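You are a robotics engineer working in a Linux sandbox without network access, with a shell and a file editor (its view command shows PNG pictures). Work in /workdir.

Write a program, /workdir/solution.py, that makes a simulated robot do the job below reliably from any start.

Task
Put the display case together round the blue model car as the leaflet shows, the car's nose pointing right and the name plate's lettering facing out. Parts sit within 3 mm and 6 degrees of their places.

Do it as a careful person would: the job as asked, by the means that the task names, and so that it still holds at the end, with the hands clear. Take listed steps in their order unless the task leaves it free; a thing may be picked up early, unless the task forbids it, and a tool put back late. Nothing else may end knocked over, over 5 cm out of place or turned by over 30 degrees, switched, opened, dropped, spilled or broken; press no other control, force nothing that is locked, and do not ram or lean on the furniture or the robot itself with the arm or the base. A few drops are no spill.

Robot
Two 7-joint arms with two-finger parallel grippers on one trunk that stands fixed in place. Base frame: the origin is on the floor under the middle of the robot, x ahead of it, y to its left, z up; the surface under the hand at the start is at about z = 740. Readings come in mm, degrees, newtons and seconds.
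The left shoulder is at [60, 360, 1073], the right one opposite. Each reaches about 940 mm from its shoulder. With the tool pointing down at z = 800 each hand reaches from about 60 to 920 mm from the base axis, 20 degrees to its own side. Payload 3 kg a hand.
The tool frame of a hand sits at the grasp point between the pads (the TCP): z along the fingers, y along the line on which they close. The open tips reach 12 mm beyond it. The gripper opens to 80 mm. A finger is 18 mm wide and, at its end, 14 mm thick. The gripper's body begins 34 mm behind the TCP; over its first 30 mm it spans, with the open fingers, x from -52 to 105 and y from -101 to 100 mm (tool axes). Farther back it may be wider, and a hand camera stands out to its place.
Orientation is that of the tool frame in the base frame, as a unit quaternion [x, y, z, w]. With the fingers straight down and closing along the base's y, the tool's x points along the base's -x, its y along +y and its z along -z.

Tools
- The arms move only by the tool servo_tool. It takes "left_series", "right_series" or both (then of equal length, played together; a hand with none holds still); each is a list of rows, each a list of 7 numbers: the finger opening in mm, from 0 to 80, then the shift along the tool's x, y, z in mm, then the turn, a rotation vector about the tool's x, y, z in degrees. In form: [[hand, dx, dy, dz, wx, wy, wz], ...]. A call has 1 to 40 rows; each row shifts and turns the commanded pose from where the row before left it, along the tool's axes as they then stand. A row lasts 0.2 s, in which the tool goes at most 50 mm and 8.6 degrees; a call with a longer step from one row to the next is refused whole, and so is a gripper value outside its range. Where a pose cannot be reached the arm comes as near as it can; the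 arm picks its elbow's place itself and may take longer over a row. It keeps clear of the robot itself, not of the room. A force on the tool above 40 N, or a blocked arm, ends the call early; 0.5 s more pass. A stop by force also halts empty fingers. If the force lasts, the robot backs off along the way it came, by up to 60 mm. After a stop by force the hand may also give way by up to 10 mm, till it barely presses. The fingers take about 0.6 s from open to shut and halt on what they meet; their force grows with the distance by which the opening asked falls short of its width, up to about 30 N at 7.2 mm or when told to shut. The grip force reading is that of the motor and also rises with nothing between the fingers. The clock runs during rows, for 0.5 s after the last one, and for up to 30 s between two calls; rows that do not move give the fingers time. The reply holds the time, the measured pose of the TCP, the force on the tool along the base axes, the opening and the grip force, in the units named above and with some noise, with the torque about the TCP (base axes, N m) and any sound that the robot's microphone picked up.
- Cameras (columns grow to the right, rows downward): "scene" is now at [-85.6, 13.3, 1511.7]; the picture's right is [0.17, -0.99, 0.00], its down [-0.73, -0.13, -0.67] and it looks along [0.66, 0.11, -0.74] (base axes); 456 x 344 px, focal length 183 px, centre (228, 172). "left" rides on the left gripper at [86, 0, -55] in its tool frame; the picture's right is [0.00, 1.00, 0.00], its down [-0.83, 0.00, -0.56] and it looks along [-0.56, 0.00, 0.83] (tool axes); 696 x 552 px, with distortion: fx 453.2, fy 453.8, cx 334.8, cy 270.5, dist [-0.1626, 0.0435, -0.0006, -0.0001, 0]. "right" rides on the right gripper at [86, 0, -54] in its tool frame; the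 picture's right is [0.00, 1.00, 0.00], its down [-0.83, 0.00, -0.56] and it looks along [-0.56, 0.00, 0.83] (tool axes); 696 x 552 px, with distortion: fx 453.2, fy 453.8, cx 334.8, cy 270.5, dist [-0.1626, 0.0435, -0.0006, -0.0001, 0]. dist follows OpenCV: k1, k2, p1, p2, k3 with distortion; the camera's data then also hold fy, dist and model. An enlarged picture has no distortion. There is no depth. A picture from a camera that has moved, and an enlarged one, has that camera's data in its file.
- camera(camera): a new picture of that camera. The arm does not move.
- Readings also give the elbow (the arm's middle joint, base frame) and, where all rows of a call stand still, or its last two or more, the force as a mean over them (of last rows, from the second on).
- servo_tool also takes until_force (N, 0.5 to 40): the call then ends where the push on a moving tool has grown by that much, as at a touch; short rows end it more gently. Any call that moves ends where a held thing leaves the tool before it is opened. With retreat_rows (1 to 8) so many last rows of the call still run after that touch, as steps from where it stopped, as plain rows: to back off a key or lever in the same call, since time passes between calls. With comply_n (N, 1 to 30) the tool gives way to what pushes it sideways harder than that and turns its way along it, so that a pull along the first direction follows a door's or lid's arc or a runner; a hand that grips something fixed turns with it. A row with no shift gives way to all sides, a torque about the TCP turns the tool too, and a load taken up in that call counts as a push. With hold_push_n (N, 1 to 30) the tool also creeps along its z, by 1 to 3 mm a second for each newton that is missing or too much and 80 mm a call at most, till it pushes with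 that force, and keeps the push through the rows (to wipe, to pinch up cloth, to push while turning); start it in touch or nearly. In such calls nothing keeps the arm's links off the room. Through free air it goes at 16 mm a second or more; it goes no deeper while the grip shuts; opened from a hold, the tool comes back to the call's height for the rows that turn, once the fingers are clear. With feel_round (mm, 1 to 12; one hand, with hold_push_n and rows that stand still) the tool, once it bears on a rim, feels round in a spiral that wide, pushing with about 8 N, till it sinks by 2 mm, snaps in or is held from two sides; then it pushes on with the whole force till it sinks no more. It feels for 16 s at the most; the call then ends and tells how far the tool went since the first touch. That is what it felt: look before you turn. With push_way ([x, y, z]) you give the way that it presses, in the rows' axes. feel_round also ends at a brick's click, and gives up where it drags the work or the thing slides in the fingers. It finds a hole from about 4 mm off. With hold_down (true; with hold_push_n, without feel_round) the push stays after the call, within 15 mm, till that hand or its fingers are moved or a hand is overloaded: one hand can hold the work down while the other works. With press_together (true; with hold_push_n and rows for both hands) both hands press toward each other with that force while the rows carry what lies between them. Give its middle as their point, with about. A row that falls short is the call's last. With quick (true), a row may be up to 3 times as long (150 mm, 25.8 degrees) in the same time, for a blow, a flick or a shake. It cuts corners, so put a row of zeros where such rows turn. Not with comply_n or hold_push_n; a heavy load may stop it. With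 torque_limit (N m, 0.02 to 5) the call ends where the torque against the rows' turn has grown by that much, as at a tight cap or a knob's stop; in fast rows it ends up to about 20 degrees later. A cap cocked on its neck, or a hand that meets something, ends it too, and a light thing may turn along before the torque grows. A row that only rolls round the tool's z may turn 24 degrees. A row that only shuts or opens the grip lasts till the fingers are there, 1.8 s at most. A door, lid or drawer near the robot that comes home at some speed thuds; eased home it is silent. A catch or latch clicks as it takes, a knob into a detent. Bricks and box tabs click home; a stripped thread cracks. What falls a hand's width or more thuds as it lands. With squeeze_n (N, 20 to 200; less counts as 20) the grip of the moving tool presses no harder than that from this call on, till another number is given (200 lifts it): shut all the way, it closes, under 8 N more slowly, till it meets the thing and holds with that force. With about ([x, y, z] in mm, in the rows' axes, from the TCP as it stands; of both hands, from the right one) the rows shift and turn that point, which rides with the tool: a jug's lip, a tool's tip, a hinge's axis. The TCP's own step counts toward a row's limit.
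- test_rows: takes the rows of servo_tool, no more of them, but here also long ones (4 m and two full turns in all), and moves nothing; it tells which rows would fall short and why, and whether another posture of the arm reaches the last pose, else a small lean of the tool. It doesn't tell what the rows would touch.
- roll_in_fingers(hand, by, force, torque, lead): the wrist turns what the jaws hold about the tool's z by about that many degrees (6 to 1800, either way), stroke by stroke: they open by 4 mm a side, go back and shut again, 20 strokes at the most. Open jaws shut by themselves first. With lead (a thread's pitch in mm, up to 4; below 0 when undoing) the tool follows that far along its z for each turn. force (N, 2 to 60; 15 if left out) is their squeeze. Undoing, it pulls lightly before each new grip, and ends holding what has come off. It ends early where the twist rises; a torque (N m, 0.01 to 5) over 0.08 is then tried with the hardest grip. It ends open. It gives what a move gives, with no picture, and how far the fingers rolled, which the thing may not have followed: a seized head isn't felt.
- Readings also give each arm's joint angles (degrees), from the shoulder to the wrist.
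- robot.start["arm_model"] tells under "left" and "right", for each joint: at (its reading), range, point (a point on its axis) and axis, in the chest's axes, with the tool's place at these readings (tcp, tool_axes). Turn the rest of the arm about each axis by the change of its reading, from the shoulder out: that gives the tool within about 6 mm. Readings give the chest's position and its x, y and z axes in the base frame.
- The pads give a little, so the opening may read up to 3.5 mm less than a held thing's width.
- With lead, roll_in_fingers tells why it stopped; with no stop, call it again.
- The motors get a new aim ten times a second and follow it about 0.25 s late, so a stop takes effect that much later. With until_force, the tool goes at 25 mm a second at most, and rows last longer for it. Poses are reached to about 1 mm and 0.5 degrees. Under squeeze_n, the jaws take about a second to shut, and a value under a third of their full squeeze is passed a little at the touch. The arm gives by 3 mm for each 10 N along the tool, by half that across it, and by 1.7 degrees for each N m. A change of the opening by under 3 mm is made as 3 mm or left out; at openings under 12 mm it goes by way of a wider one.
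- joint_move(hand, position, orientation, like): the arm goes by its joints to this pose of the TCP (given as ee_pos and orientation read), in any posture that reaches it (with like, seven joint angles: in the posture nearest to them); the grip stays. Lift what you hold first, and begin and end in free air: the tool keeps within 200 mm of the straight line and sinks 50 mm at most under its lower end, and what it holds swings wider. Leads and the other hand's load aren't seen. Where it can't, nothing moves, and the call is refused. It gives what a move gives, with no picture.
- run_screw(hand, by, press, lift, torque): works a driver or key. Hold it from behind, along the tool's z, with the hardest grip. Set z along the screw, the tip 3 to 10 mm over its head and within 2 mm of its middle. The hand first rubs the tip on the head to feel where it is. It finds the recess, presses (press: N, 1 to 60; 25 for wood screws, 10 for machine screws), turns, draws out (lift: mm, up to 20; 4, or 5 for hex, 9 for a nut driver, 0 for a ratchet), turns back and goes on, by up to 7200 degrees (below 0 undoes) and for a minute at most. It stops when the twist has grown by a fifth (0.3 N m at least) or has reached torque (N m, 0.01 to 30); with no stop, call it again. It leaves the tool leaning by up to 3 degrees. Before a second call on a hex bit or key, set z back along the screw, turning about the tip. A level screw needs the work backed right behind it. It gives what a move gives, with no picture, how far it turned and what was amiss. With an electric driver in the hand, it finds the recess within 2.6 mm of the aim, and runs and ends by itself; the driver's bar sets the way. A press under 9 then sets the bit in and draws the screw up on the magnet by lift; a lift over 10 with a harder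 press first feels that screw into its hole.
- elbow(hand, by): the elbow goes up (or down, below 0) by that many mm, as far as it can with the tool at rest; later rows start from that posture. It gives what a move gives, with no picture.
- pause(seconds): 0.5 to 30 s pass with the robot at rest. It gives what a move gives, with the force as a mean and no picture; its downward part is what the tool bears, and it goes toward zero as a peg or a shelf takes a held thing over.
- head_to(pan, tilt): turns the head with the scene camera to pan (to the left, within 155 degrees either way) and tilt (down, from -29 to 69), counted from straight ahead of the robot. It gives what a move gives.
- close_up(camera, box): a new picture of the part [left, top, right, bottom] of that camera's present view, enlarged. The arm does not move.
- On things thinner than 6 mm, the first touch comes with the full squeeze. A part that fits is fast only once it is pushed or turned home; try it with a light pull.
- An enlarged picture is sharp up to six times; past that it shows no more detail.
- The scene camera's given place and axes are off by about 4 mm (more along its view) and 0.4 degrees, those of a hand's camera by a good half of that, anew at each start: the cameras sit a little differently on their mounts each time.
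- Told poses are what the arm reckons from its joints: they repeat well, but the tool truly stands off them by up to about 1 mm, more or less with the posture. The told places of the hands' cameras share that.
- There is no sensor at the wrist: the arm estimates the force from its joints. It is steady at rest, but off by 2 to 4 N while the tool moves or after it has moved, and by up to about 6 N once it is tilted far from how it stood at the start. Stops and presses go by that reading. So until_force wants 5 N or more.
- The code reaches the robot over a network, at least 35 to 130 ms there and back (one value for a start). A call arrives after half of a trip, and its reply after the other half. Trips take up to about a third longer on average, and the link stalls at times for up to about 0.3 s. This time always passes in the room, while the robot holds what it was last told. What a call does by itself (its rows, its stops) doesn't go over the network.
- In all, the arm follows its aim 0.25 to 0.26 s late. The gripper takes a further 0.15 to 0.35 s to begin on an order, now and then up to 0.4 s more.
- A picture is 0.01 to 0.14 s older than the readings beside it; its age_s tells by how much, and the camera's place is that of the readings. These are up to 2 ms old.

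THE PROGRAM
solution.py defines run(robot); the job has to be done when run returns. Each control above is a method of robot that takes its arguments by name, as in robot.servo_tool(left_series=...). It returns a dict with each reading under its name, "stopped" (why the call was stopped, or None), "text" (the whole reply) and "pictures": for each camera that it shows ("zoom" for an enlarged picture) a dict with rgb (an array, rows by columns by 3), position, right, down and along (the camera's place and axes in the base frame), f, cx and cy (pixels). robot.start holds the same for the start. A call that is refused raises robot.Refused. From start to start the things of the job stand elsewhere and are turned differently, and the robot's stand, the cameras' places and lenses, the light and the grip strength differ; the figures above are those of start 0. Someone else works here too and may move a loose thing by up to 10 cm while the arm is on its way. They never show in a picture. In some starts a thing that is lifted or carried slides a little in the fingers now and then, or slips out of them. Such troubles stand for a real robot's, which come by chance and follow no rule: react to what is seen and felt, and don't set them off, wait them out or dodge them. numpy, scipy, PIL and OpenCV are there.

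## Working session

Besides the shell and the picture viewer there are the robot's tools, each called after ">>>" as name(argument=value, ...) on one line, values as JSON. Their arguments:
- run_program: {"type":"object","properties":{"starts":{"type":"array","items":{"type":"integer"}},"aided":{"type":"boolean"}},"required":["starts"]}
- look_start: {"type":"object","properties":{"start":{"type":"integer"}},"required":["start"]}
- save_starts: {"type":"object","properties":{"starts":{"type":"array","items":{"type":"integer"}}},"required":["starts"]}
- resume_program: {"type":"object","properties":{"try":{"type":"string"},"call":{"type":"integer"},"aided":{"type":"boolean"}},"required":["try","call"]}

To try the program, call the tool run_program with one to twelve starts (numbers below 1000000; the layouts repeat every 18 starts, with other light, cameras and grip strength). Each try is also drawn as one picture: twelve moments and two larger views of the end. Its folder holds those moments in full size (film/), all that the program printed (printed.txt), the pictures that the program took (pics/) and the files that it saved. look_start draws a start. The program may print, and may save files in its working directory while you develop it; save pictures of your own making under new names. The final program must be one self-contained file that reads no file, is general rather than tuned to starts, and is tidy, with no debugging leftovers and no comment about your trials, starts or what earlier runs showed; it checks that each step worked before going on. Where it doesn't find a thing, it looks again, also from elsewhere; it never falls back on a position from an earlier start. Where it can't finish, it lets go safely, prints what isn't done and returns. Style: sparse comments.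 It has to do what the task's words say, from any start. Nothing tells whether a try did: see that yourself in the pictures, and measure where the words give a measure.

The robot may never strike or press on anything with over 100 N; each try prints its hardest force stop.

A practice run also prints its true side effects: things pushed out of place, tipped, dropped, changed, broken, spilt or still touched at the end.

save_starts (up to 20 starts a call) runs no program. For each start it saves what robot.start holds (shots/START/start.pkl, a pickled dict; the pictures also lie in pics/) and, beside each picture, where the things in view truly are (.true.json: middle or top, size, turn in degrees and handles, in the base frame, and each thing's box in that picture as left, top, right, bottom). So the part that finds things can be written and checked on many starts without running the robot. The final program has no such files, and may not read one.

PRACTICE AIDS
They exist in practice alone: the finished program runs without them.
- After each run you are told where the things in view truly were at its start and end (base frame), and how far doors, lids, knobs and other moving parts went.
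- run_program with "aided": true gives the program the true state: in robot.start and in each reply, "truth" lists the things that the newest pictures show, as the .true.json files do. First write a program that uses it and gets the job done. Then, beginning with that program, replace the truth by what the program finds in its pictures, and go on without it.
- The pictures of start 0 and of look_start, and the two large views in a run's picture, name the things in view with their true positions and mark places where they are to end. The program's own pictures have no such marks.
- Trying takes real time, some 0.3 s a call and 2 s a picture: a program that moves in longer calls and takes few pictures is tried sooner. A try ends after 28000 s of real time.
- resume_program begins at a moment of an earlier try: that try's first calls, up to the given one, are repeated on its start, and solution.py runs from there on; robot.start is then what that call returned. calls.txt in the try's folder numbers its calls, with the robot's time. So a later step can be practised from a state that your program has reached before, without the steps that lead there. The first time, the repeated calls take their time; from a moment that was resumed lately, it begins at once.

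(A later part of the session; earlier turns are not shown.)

```bash
cd /workdir && ls && wc -l src/*.py
```

```text
__pycache__
aid.py
build.sh
dev.py
drop.py
drops.py
e.py
ed.py
ev.py
geo.py
ih.py
k1.py
k2.py
lg.sh
lib.py
mock.py
mont.py
pics
refine.py
res.py
runs
sh.py
shots
solution.py
src
start0
t1.py
t10.py
t11.py
t12.py
t13.py
t14.py
t15.py
t16.py
t17.py
t18.py
t19.py
t2.py
t20.py
t21.py
t22.py
t23.py
t24.py
t25.py
t26.py
t27.py
t28.py
t29.py
t3.py
t30.py
t31.py
t32.py
t33.py
t34.py
t35.py
t36.py
t37.py
t38.py
t4.py
t41.py
t5.py
t6.py
t7.py
t8.py
t9.py
tab.py
tab2.py
tmp
tr.py
v.py
   257 src/a_core.py
   257 src/b_shapes.py
   185 src/c_vision.py
   253 src/d_search.py
   238 src/e_cell.py
   170 src/f_find.py
   561 src/g_build.py
    70 src/z_dev.py
  1991 total
```

```bash
cd /workdir && cat src/g_build.py
```

```text
# ---------------------------------------------------------------- handling

Hold = collections.namedtuple("Hold", "cost arm grip place")
COST = operator.itemgetter(0)
BEND_LIMIT = -27.0
SPOTS = grid((-160, -60, 0, 60), np.arange(-480, 481, 40), (0,))


class Builder(Scout):
    def effort(self, arm, part, place, grip):
        """How awkward it is for the arm to have this grip on the part at that place."""
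        at = place @ grip.pose
        way = [at, at @ pose(z=-25), at @ pose(z=-55), raised(at, part.entry + 30)]
        if at[2, 2] > 0.05 or not all(self.allowed(arm, m) for m in way) or arm.strain(at_height(at, self.kit[2, 3] + 130)) > 0.99:
            return np.inf
        # Only from in front of the lettering does the camera see the studs under the name plate.
        if part.shape is PLATE and self.misfit(part.at(place)) < 1 and (grip.pose @ arm.camera)[1, 3] > -60:
            return np.inf
        room = np.inf
        for m in way:
            room = min(room, self.room(arm, m, grip.opening, part))
            if room < 0.5:
                return np.inf
        bend = arm.bend(at) if at[2, 2] > -0.99 else 0
        return np.inf if bend < BEND_LIMIT else (12 * max(0, max(map(arm.strain, way)) - 0.85) + 4 / (room + 1)
                                                 + abs(arm.wind(at) - 45 * arm.side) / 400 + max(0, -10 - bend) / 10)

    def site(self, part, place, holding=True):
        """For an arm and the number of a grip, the easiest hold on the part at that place."""
        @functools.lru_cache(None)
        def hold(arm, number):
            grip = part.shape.grips[number]
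            grip = grip._replace(pose=grip.pose @ pose(roll=grip.skew * holding))
            return min((Hold(self.effort(arm, part, place @ turn, grip), arm, grip, place @ turn)
                        for turn in part.shape.turns), key=COST)
        return hold

    def link(self, part, start, end):
        """The cheapest hold at the start that also serves at the end, or None."""
        best, least = None, np.inf
        for (number, grip), arm in itertools.product(enumerate(part.shape.grips), self.arms):
            if grip.cost < least and grip.cost + start(arm, number).cost < least:
                cost = grip.cost + start(arm, number).cost + end(arm, number).cost
                if cost < least:
                    best, least = start(arm, number), cost
        return best

    def exchange(self, part, arm, grip, ends):
        """The other hand's best hold on the part in this hand, with the part's place in this tool's frame."""
        best = Hold(np.inf, arm.other, None, None)
        giver = [arm.body(np.eye(4), width) for width in (grip.width, grip.opening)]
        for (number, other), turn in itertools.product(enumerate(part.shape.grips), part.shape.turns):
            place = inv(grip.pose) @ turn
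            at = place @ other.pose
            if other.cost < min(2.5, best.cost) and not other.skew and -0.8 < at[2, 2] < 0.3:
                gap = min(arm.body(at @ pose(z=-back), other.opening + 14).gap(hand) for back in (0, 30, 60) for hand in giver)
                if gap > 5:
                    onward = min(end(arm.other, number).cost + 5 * i for i, end in enumerate(ends))
                    best = min(best, Hold(other.cost + onward + 30 / gap + abs(at[2, 2]), arm.other, other, place), key=COST)
        return best

    def spots(self, part):
        """Free places on the bench for setting the part down, the near and well turned first."""
        goal, found = self.goal(part), []
        if part.shape in RACKED:
            yield self.kit @ part.home
        rests = part.shape.rests + [pose(roll=roll) for roll in (17, -17, 110, -110)]
        for rest in rests if part.shape is PLATE else rests[:1]:
            for (x, y, _), yaw in itertools.product(SPOTS, range(0, 360, 30)):
                place = self.kit @ pose(x, y, 0, yaw) @ rest
                turn = min(np.degrees(np.arccos(np.clip((np.trace((place @ t)[:3, :3].T @ goal[:3, :3]) - 1) / 2, -1, 1)))
                           for t in part.shape.turns[:4])
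                found.append((np.linalg.norm(place[:2, 3] - part.pose[:2, 3]) + 2 * turn, place))
        for _, place in sorted(found, key=COST)[:5000]:
            rim = apply(place, part.shape.corners)
            rim += 8 * unit((rim - place[:3, 3]) * (1, 1, 0))
            floor = self.floor(rim)
            place = raised(place, floor[0] - part.at(place).heights()[0])
            lifted = part.at(raised(place, 3))
            if (np.ptp(floor) == 0 and floor[0] < self.kit[2, 3] and apply(inv(self.kit), rim)[:, 0].min() > -205
                    and self.plinth.gap(lifted) > 25 and all(lifted.gap(t) > 18 for t in self.things(part) if t is not self.bench)):
                yield place

    def stopover(self, part, reachable, onward):
        """A spot in reach from which the part can go on, at once or by way of a second one; else a new spot, or None."""
        def good(spot):
            return onward(self.settled(part, spot))

        fresh = []
        for spot in itertools.islice(filter(reachable, self.spots(part)), 200):
            if good(spot):
                return spot
            if all(np.any(np.array(apart(spot, place)) > (70, 50)) for place in part.tried + [part.pose] + fresh):
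                fresh.append(spot)
        seconds = [self.site(part, spot) for spot in itertools.islice(filter(good, self.spots(part)), 0, 150, 3) if fresh]
        for spot in fresh:
            start = self.site(part, self.settled(part, spot), False)
            if any(self.link(part, start, second) for second in seconds):
                return spot
        return fresh[0] if fresh else None

    def ends(self, part):
        return [self.site(part, self.goal(part)), self.site(part, self.kit @ part.home)]

    def plan(self, part, goal, onward):
        """A hold on the part that serves at the goal, else for a hand-over or at a spot from which it can go on."""
        start = self.site(part, part.pose, False)
        hold = goal is not None and self.link(part, start, self.site(part, goal))
        if hold:
            return hold, goal
        if not self.link(part, start, start):
            return None
        if goal is not None and part.shape in RACKED:
            ends = self.ends(part)
            hold = self.link(part, start, lambda arm, number: self.exchange(part, arm, part.shape.grips[number], ends))
            if hold:
                return hold, goal
        spot = self.stopover(part, lambda spot: self.link(part, start, self.site(part, spot)), onward)
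        return None if spot is None else (self.link(part, start, self.site(part, spot)), spot)

    def make_sure(self, arm, target):
        if not arm.reaches([target]):
            self.barred.append((arm, target))
            raise Trouble(f"the {arm.name} hand cannot reach far enough")

    def seize(self, part, hold, play, tilt):
        """Takes the hand in from behind the grip, looking twice on the way, and shuts it.

        Returns the part's pose in the tool's frame.
        """
        arm, grip, place, views = hold.arm, hold.grip, hold.place, []
        model = part.at(place) if arm.other.load else part.model(place)
        for back, sigma in ((24, (play, play, play / 2 + 0.7, tilt, tilt, play / 2)), (0, (1, 1, 1, min(tilt, 1.5), min(tilt, 1.5), 1))):
            views.append(self.look(arm) if views else self.anchored(arm))
            fit = locate(model.at(place), views, sigma, pose(*place[:3, 3]), slack=0.3)
            log("pick", part.name, arm.name, fit.count, fit.matches, fit.x[:6])  #D
            if fit.matches[-1] >= part.shape.sure - 0.04 * min(part.doubts, 2) and np.all(np.array(apart(fit.pose, hold.place)) < (5 + play, 7 + tilt)):
                place = fit.pose
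            elif model.shape is part.shape:
                self.go(arm, arm.aim @ pose(z=-40))
                raise Trouble(f"the {part.name} is not where it was")
            arm.grip = min(80, grip.opening + 14 * bool(back))
            target = place @ grip.pose @ pose(z=-back)
            if back:
                self.make_sure(arm, place @ grip.pose)
                self.go(arm, target, step=15)
        near = target @ pose(z=-20)
        if self.go(arm, near, near, near, target @ pose(z=grip.sink), step=2 if grip.sink else 4, until_force=8):
            log("touch", untwist(inv(target) @ arm.pose))  #D
            if apply(inv(target), arm.pose[:3, 3])[2] < (-6 if part.shape is CAR else -4):
                self.go(arm, arm.aim @ pose(z=-50), step=15)
                for other in self.parts:
                    if other.shape in (CAR, LID, PLATE) and not other.seated and other is not arm.other.load:
                        other.lose()
                raise Trouble(f"the fingers met something at the {part.name}")
            self.go(arm, raised(arm.pose, -1 if grip.sink else 0.7))
        arm.jaws(grip.width - 9 if grip.sink else 0)
        log("grip", arm.width, untwist(inv(target) @ arm.pose))  #D
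        if abs(arm.width + 0.7 - grip.width) > (1.6 if grip.width < 6 else 4.5):
            self.let_go(arm, grip.opening)
            raise Trouble(f"the grip on the {part.name} failed")
        x, _, z = apply(inv(target), arm.pose[:3, 3])
        return inv(grip.pose @ pose(x, 0, z + abs(grip.skew) / 4, roll=grip.skew))

    @staticmethod
    def take(part, hold, held):
        arm = hold.arm
        arm.load, arm.held, arm.hold, arm.hold_width = part, held, hold.grip, arm.width
        part.seated = False

    def pick(self, part, hold, destination):
        arm, grip = hold.arm, hold.grip
        log("plan", part.name, arm.name, hold.cost, grip.cost, arm.split(hold.place @ grip.pose), untwist(inv(grip.pose) @ DOWN))  #D
        part.pose, arm.grip = hold.place, 80.0
        racked = abs(part.pose[2, 2]) > 0.99 and part.gap(self.holders) < -2
        pictures = self.overlook(arm, part.pose, destination)
        self.travel(arm, part.pose @ grip.pose @ pose(45 * (racked and part.shape is LONG_PANE), 0, -60))
        try:
            self.take(part, hold, self.seize(part, hold, 1.5 if racked else 3, 0.3 if abs(part.pose[2, :3]).max() > 0.9999 else 1.5))
        except Trouble:
            self.barred += [(arm, part.pose @ grip.pose)] * (grip.cost > 1.5)
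            part.doubts += 1
            part.lose()
            raise
        part.tried.append(hold.place)
        part.before, part.doubts = pictures, int(part.shape in RACKED and not racked)
        if self.go(arm, raised(arm.aim, 30 + part.entry * (self.misfit(part) < 8)), step=5, until_force=22):
            self.go(arm, at_height(arm.aim, (hold.place @ grip.pose)[2, 3]), step=3, until_force=20)
            self.barred.append((arm, hold.place @ grip.pose))
            self.let_go(arm, grip.opening)
            part.lose()
            raise Trouble(f"the {part.name} is caught")

    def meetings(self, arm, at):
        """Places in the air for this tool, with the other at the given pose in its frame; the easiest first."""
        z, y = -unit(at[:3, 2] + (0, 0, 1)), arm.side * unit(at[:3, 2] - (0, 0, 1))
        frame = pose(*at[:3, 3] / 2)
        frame[:3, :3] = np.transpose([np.cross(y, z), y, z])
        options = []
        for x, yaw, pitch, roll in itertools.product((440, 520, 600), (0, -30, 30), (0, -20, 20), (0, -20, 20)):
            place = pose(x, 0, self.kit[2, 3] + 200, yaw, pitch, roll) @ inv(frame)
            pairs = (arm, place), (arm.other, place @ at), (arm.other, place @ at @ pose(z=-120))
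            if all(self.allowed(a, m) and m[2, 2] < -0.2 for a, m in pairs) and self.room(arm, place) > 30:
                strain, bend = max(a.strain(m) for a, m in pairs), min(a.bend(m) for a, m in pairs)
                options.append((strain + max(0, 45 - bend) / 100 + (abs(yaw) + abs(pitch) + abs(roll)) / 300, place))
        return [place for _, place in sorted(options, key=COST)]

    def hand_over(self, arm, hold):
        """Passes the held part to the other hand in the air."""
        part, taker, at = arm.load, hold.arm, hold.place @ hold.grip.pose
        self.park(taker)
        for place in self.meetings(arm, at)[:8]:
            self.travel(arm, place)
            way = [place @ at @ pose(z=-back) for back in (120, 60, 0)]
            log("meeting", arm.name, arm.split(place), taker.split(way[-1]), arm.joints, taker.body(way[-1]).gap(arm.body()))  #D
            taker.grip = hold.grip.opening + 14
            if taker.reaches(self.route(taker, way[0]) + way[1:]):
                break
            self.barred.append((arm, place))
        else:
            raise Trouble(f"the hands could not meet to pass the {part.name}")
        self.anchored(arm)
        self.travel(taker, way[0])
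        self.go(taker, way[1], step=15)
        try:
            held = self.seize(part, hold._replace(place=arm.pose @ hold.place), 4, 3)
        except Trouble:
            self.barred.append((arm, place))
            self.go(taker, way[0], step=15)
            raise
        arm.load = None
        self.take(part, hold, held)
        self.let_go(arm, arm.hold.opening)
        self.go(arm, arm.aim @ pose(z=-60))
        self.park(arm)

    def escape(self, part, feasible):
        """The shortest way for the part to slide to where a grip fits, or None.

        It is a list of motions, each with the part's pose after it; the first steps have to be feasible.
        """
        others = [thing for thing in self.things(part) if thing is not self.bench]
        tight = np.minimum([part.gap(thing) for thing in others], 0) - 2
        moves = [(x, y, 0) for x in (-1, 0, 1) for y in (-1, 0, 1) if x or y] + [(0, 0, 1), (0, 0, -1)]
        queue, seen, tested = [(0.0, (0, 0, 0), 0, np.inf, [])], set(), [part.pose]
        while queue and len(seen) < 8000:
            cost, cell, _, ground, way = heapq.heappop(queue)
            if cell in seen:
                continue
            seen.add(cell)
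            motion = pose(*part.pose[:3, 3] + np.multiply(cell, (12, 12, 0)), 15 * cell[2]) @ pose(*-part.pose[:3, 3])
            end = part.at(self.settled(part, motion @ part.pose))
            floor, x = self.floor(end.points()), apply(inv(self.kit), end.points())[:, 0]
            free = min(end.at(raised(end.pose, 4)).gap(thing) for thing in others)
            if free > 1 and floor.max() <= ground and end.pose[2, 3] < part.pose[2, 3] + 6:
                ground = floor.max()
            else:
                end.pose = motion @ part.pose
                if ground < np.inf or np.any([end.gap(thing) for thing in others] < tight):
                    continue
            way = way + [(motion, end.pose)]
            if way[1:] and (x.min() < -212 or len(way) < 5 and not feasible(way)):
                continue
            if (free > 12 and not np.ptp(floor) or ground == np.inf) and all(max(apart(end.pose, place)) > 25 for place in tested):
                site = self.site(part, end.pose, False)
                if self.link(part, site, site):
< truncated lines 269-274 >
...ll, move).tolist()), len(seen), ground, way))
        return None

    def presses(self, part):
        """Hands and poses in which the shut fingertips bear on the top of the part."""
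        half = part.shape.boxes[0, 3:]
        tilts = [np.zeros(3)] + [apply(pose(yaw=yaw), (tilt, 0, 0)) for tilt in (15, 30) for yaw in range(0, 360, 45)]
        for tilt, share, yaw, arm in itertools.product(tilts, (0, 0.6, -0.6), range(0, 360, 30), self.arms):
            above = apply(part.pose, share * half * (half == half.max())) + (0, 0, 200)
            spot = above - (0, 0, min(part.pierced(above, np.array([0, 0, -1.0]), part.shape.boxes), 200))
            place = twist(np.r_[spot, tilt]) @ tool(yaw=yaw)
            place = place @ pose(*np.clip(place[2, :3] * 10, -1, 1) * (8, 13, 12))
            if self.allowed(arm, raised(place, 60)) and self.room(arm, place, 0, part) > 1:
                yield arm, place

    def nudge(self, part):
        """Draws a part that no grip fits toward the open with the shut fingertips."""
        others = [thing for thing in self.things(part) if thing is not self.bench]

        def steps(press, way):
            arm, place = press
            hands = (arm.body(raised(motion @ place, min(0, end[2, 3] - part.pose[2, 3])), 0) for motion, end in way)
            return len(list(itertools.takewhile(lambda hand: self.allowed(arm, hand.pose) and hand.gap(self.bench) > 1
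                                                and min(map(hand.gap, others)) > margin, hands)))

        presses = list(self.presses(part))
        for margin in (4, 1):
            slide = self.escape(part, lambda way: any(steps(press, way) == len(way) for press in presses))
            if slide:
                break
        else:
            raise Failure(f"no way to take hold of the {part.name}")
        arm, place = max(presses, key=lambda press: steps(press, slide))
        slide = slide[:steps((arm, place), slide)]
        way, end = [motion @ place for motion, _ in slide], slide[-1][1]
        log("nudge", part.name, arm.name, arm.split(way[0]), arm.split(way[-1]))  #D
        arm.grip = 80.0
        if sum(self.in_picture(earlier, end) for earlier in part.before) < 3:
            part.before += self.overlook(arm, end, part.pose)
        arm.jaws(0)
        self.travel(arm, raised(place, 35))
        self.anchored(arm)
        for first in range(0, len(way) - 1, 3):
            if not self.go(arm, way[first], raised(way[first], -12), step=2, until_force=6):
                break
            z = arm.aim[2, 3] - 2.8
            self.go(arm, at_height(way[first], z))
            if self.go(arm, *(at_height(m, z) for m in way[first + 1:first + 4]), step=2, turn=1.2, until_force=20):
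                break
            self.go(arm, raised(arm.aim, 8))
        log("nudged", untwist(inv(way[-1]) @ arm.pose), arm.force)  #D
        self.go(arm, raised(arm.aim, 50), step=15)
        arm.jaws(80)
        part.pose = end
        part.lose()

    def let_go(self, arm, opening):
        arm.load = None
        arm.jaws(opening)
        self.go(arm, arm.aim @ pose(z=-50), step=15)

    def in_hand(self, arm, views):
        """Fits the held part as it was gripped and, if that is poor, as it may have sunk or swung since."""
        part, fall = arm.load, -arm.pose[2, :3] * (1, 0, 1)
        pads = Thing(Shape([box(8, 45, (-4, 11))]), np.eye(4))
        sway, along = (0.3, 1 + bool(part.doubts) + (part.misses > 1)) if arm.hold.width < 6 else (1, 1.2)

        def fitted(sunk, swung, slack):
            def held(x):
                return twist(np.r_[x[:3] + (sunk + x[9]) * fall, x[3:6]]) @ pose(pitch=swung) @ arm.held

            def vary(x):
                place = arm.pose @ held(x)
                return [inv(view.pose) @ shifted(place, x[6:9] * (view is not views[0])) for view in views]

            fit = Fit([(view, part) for view in views], vary,
                      np.r_[along, 0.5, 1.2, sway, slack, sway, views[0].doubt, 2 * slack], 10)
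            fit.held, fit.score = held(fit.x), fit.match - 0.03 * bool(sunk or swung) - (abs(sunk) + abs(swung)) / 1000
            fit.score -= max(0, part.at(fit.held).gap(pads) + 1) / 5
            return fit

        fit = max([fitted(0, 0, 1)] + [fitted(sunk, 0, 1.5) for sunk in (-4, 4, 8, 12, 16, 20)], key=lambda fit: fit.score)
        if fit.least < 0.6 or part.doubts or part.shape is PLATE:
            tries = itertools.product((0, 7, 14), (7, -7, 14, -14, 21, -21, 28, -28))
            fit = max([fit] + [fitted(sunk, swung, 2) for sunk, swung in tries], key=lambda fit: fit.score)
        return fit

    def inspect(self, arm, helper):
        """Measures how the part sits in the fingers and tells whether that is as it was thought."""
        part = arm.load
        views = [self.anchored(arm)]
        if helper:
            ends = apply(part.pose, np.outer((-1, 1), (part.shape.boxes[0, 3], 0, 0))) - (0, 0, 45)
            views.append(self.anchored(helper, ends if part.shape in PANES else ()))
            views += views[1].details
        fit = self.in_hand(arm, views)
        change = max(apart(fit.held, arm.held))
        log("inspect", part.name, fit.count, fit.matches, untwist(fit.held @ inv(arm.held)), fit.x[6:9], "SLID" if change > 2.5 else "")  #D
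        if fit.match < 0.45 or change > 2.5 and not helper and not part.doubts:
            part.doubts += 1
            return False
        arm.correct(pose(*fit.x[6:9]))
        arm.held = fit.held
        part.pose = arm.pose @ arm.held
        return change < 2.5

    def observer(self, arm):
        """Brings the other hand to where its camera sees the held part, if there is room for it."""
        try:
            return self.visit(arm.load.points(), max(230, 2.4 * arm.load.shape.radius), [arm.other], part=arm.load)
        except Trouble as trouble:
            print(trouble)
            return None

    def way_in(self, arm, place):
        """The best of the like-looking turns of the held part at that place, or None if the hand cannot get there."""
        part, grip = arm.load, arm.hold._replace(pose=inv(arm.held))
        cost, place = min(((self.effort(arm, part, place @ turn, grip), place @ turn) for turn in part.shape.turns),
                          key=COST)
        return place if cost < np.inf else None

    def deliver(self, arm, goal, onward):
        """Takes the held part to the goal, else to a spot from which it can go on, else to any spot."""
        if goal is not None and self.way_in(arm, goal) is not None:
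            return self.put(arm, self.way_in(arm, goal), True)
        if goal is not None and arm.load.shape in RACKED:
            home, grip = self.way_in(arm, self.kit @ arm.load.home), arm.hold._replace(pose=inv(arm.held))
            hold = self.exchange(arm.load, arm, grip, self.ends(arm.load))
            if hold.grip and (home is None or grip.cost > 2.5):
                return self.hand_over(arm, hold)
        spot = self.stopover(arm.load, lambda spot: self.way_in(arm, spot) is not None, onward)
        if spot is None:
            raise Failure(f"the {arm.load.name} cannot be set down as it is held")
        return self.put(arm, self.way_in(arm, spot), False)

    def put(self, arm, place, final):
        part, helper = arm.load, None
        entry = part.entry if final else 18 if part.shape in RACKED else 4
        self.travel(arm, raised(place, entry + 30) @ inv(arm.held))
        self.make_sure(arm, place @ inv(arm.held))
        for height in (30, 14, 14, 14):
            if not helper and (part.doubts or final and (part.shape is not POST or arm.hold.cost > 0.6)):
                helper = part.shape is not PLATE and self.observer(arm)
            steady = self.inspect(arm, helper)
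            if steady and (height < 30 or part.shape is not POST):
                break
            self.go(arm, raised(place, entry + 14) @ inv(arm.held), step=5, turn=3, until_force=10)
        aside = apply(pose(yaw=137 * part.misses), (1.5 * (part.misses > 1), 0, 0))
        hover = raised(shifted(place, aside), entry + 5)
        self.go(arm, hover @ inv(arm.held), step=5, turn=3, until_force=10)
        for _ in range(3):
            off = apply(part.pose, part.shape.corners) - apply(hover, part.shape.corners)
            log("hover", np.abs(off).max(0))  #D
            if abs(off[:, :2]).max() < 0.7 or off[:, 2].min() > 3:
                break
            self.go(arm, hover @ inv(arm.held), step=5, turn=3, until_force=10)
        touched = self.go(arm, raised(hover, -entry - (12 if final else 25)) @ inv(arm.held), step=3, until_force=8)
        short = part.pose[2, 3] - place[2, 3]
        log("down", touched, short, untwist(inv(place) @ part.pose), arm.force)  #D
        if short > (3 if final else 6) or not touched:
            part.doubts += 1
            part.misses += 1
            self.go(arm, raised(arm.aim, entry + 30 - short), step=8)
            raise Trouble(f"the {part.name} did not go home")
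        self.let_go(arm, arm.hold.opening)
        arm.jaws(80)
        part.pose, part.doubts, part.misses = place if final or part.shape in RACKED else self.settled(part, place), 0, 0
        self.check(part, arm)

    def check(self, part, arm):
        """Sees whether a part stands where it was put; where in doubt, also from elsewhere."""
        views = [self.anchored(arm)]
        while True:
            fit = locate(part, views[-2:], (2, 2, 1.5, 1.5, 1.5, 1.5), pose(*part.pose[:3, 3]))
            log("check", fit.count, fit.match, fit.x[:6], self.misfit(part.at(fit.pose)))  #D
            if fit.count > 20 and fit.match > 0.45 and max(np.divide(apart(fit.pose, part.pose), (1, 2))) < 2.2:
                part.seated = self.misfit(part) < 1
                part.pose = part.pose if part.seated else fit.pose
                return
            if len(views) > 2:
                return part.lose()
            arm = self.visit(part.points(), max(190, 2 * part.shape.radius), unlike=views, part=part)
            views.append(self.anchored(arm))

    def bring(self, part, ready=None, patient=False):
        """Gets the part into its place or, if ready is given, to any spot that passes that test.

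        If patient, it is left lying where no grip fits.
        """
        troubles, self.barred = collections.Counter(), []
        for _ in range(40):
            goal, onward = None if ready or part.misses > 4 else self.goal(part), ready or self.handy(part, self.parts)
            try:
                arm = next((arm for arm in self.arms if arm.load is part), None)
                if part.pose is None:
                    self.find(part)
                    part.seated = self.misfit(part) < 2.5
                elif arm and part.misses > 6:
                    self.lower(arm)
                elif arm:
                    self.deliver(arm, goal, onward)
                elif ready(part.pose) if ready else part.seated:
                    return
                else:
                    plan = self.plan(part, goal, onward)
                    if plan:
                        self.pick(part, *plan)
                    elif patient:
                        return
                    else:
                        self.nudge(part)
            except Trouble as trouble:
                print(trouble)
                troubles[str(trouble)] += 1
                if max(troubles.values()) > 11:
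                    break
        raise Failure(f"the {part.name} could not be brought to its place")

    def handy(self, part, others):
        """A test whether a hand can take the part from some place to its goal, with the other parts as given."""
        cell = copy.copy(self)
        cell.parts = others
        goal = cell.site(part, self.goal(part))
        return lambda place: cell.link(part, goal, cell.site(part, place, False))

    def assemble(self):
        self.survey()
        for part in self.parts:
            self.bring(part, lambda place: True)
        *case, plate = self.parts
        self.bring(plate, self.handy(plate, [part.at(self.goal(part)) for part in case]))
        for _, twins in itertools.groupby(self.parts, operator.attrgetter("shape")):
            for patient, part in itertools.product((True, False), list(twins)):
                self.bring(part, patient=patient)

    def withdraw(self):
        """Sets down whatever is still held and takes the hands away."""
        for arm in sorted(self.arms, key=lambda arm: not arm.load):
            for attempt in range(7):
                try:
                    if arm.load and attempt < 4:
                        self.deliver(arm, None, lambda spot: True)
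                    elif arm.load:
                        self.lower(arm)
                    self.park(arm)
                    break
                except (Trouble, Failure) as reason:
                    print(reason)

    def lower(self, arm):
        """Lowers the held part, however it hangs, onto a clear piece of the bench and lets go."""
        def merit(place):
            room = min(mover.gap(thing) for mover in self.movers(arm, place, 80) for thing in others)
            return self.allowed(arm, place), min(room, 40) - apart(place, arm.aim)[0] / 100

        part, others = arm.load, [thing for thing in self.things(arm.load) if thing is not self.bench]
        spots = apply(self.kit, SPOTS[SPOTS[:, 0] > BOARD_BOX[0] - BOARD_BOX[3]])
        spots[:, 2] = self.floor(spots) + part.pose[2, 3] - part.heights()[0]
        place = max((shifted(arm.aim, spot - part.pose[:3, 3]) for spot in spots), key=merit)
        self.travel(arm, raised(place, 50))
        self.go(arm, raised(place, -30), step=4, until_force=8)
        self.let_go(arm, arm.hold.opening)
        part.misses = 0
        part.lose()


def kit_parts():
    """The parts in the order of the leaflet."""
    posts = [Part("corner post", POST, pose(x, y, 25.5), 18, pose(158, home, 21.5))
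             for x, y, home in ((64, 110, 90), (-44, 110, 40), (64, -110, -60), (-44, -110, -10))]
    car = Part("car", CAR, pose(10, -0.6, 24, -90), 7, pose(40, -340))
    long_panes = [Part("long pane", LONG_PANE, pose(x, 0, 34, 90), 69, pose(33, y, 12)) for x, y in ((64, -175), (-44, -215))]
    short_panes = [Part("short pane", SHORT_PANE, pose(10, y, 34), 69, pose(145, home, 12)) for y, home in ((-110, 145), (110, 185))]
    lid = Part("lid", LID, pose(10, 0, 77.5, 90), 9, pose(30, 330))
    plate = Part("name plate", PLATE, pose(-68, 0, 9, -90), 8, pose(-30, 190))
    return posts + [car] + long_panes + short_panes + [lid, plate]


def run(robot):
    builder = Builder(robot, kit_parts())
    try:
        builder.assemble()
    except (Trouble, Failure) as reason:
        print("Stopped:", reason)
    if builder.kit is not None:
        builder.withdraw()
    left = [part.name for part in builder.parts if not part.seated]
    print("Not done: " + ", ".join(left) if left else "The display case is complete.")
```

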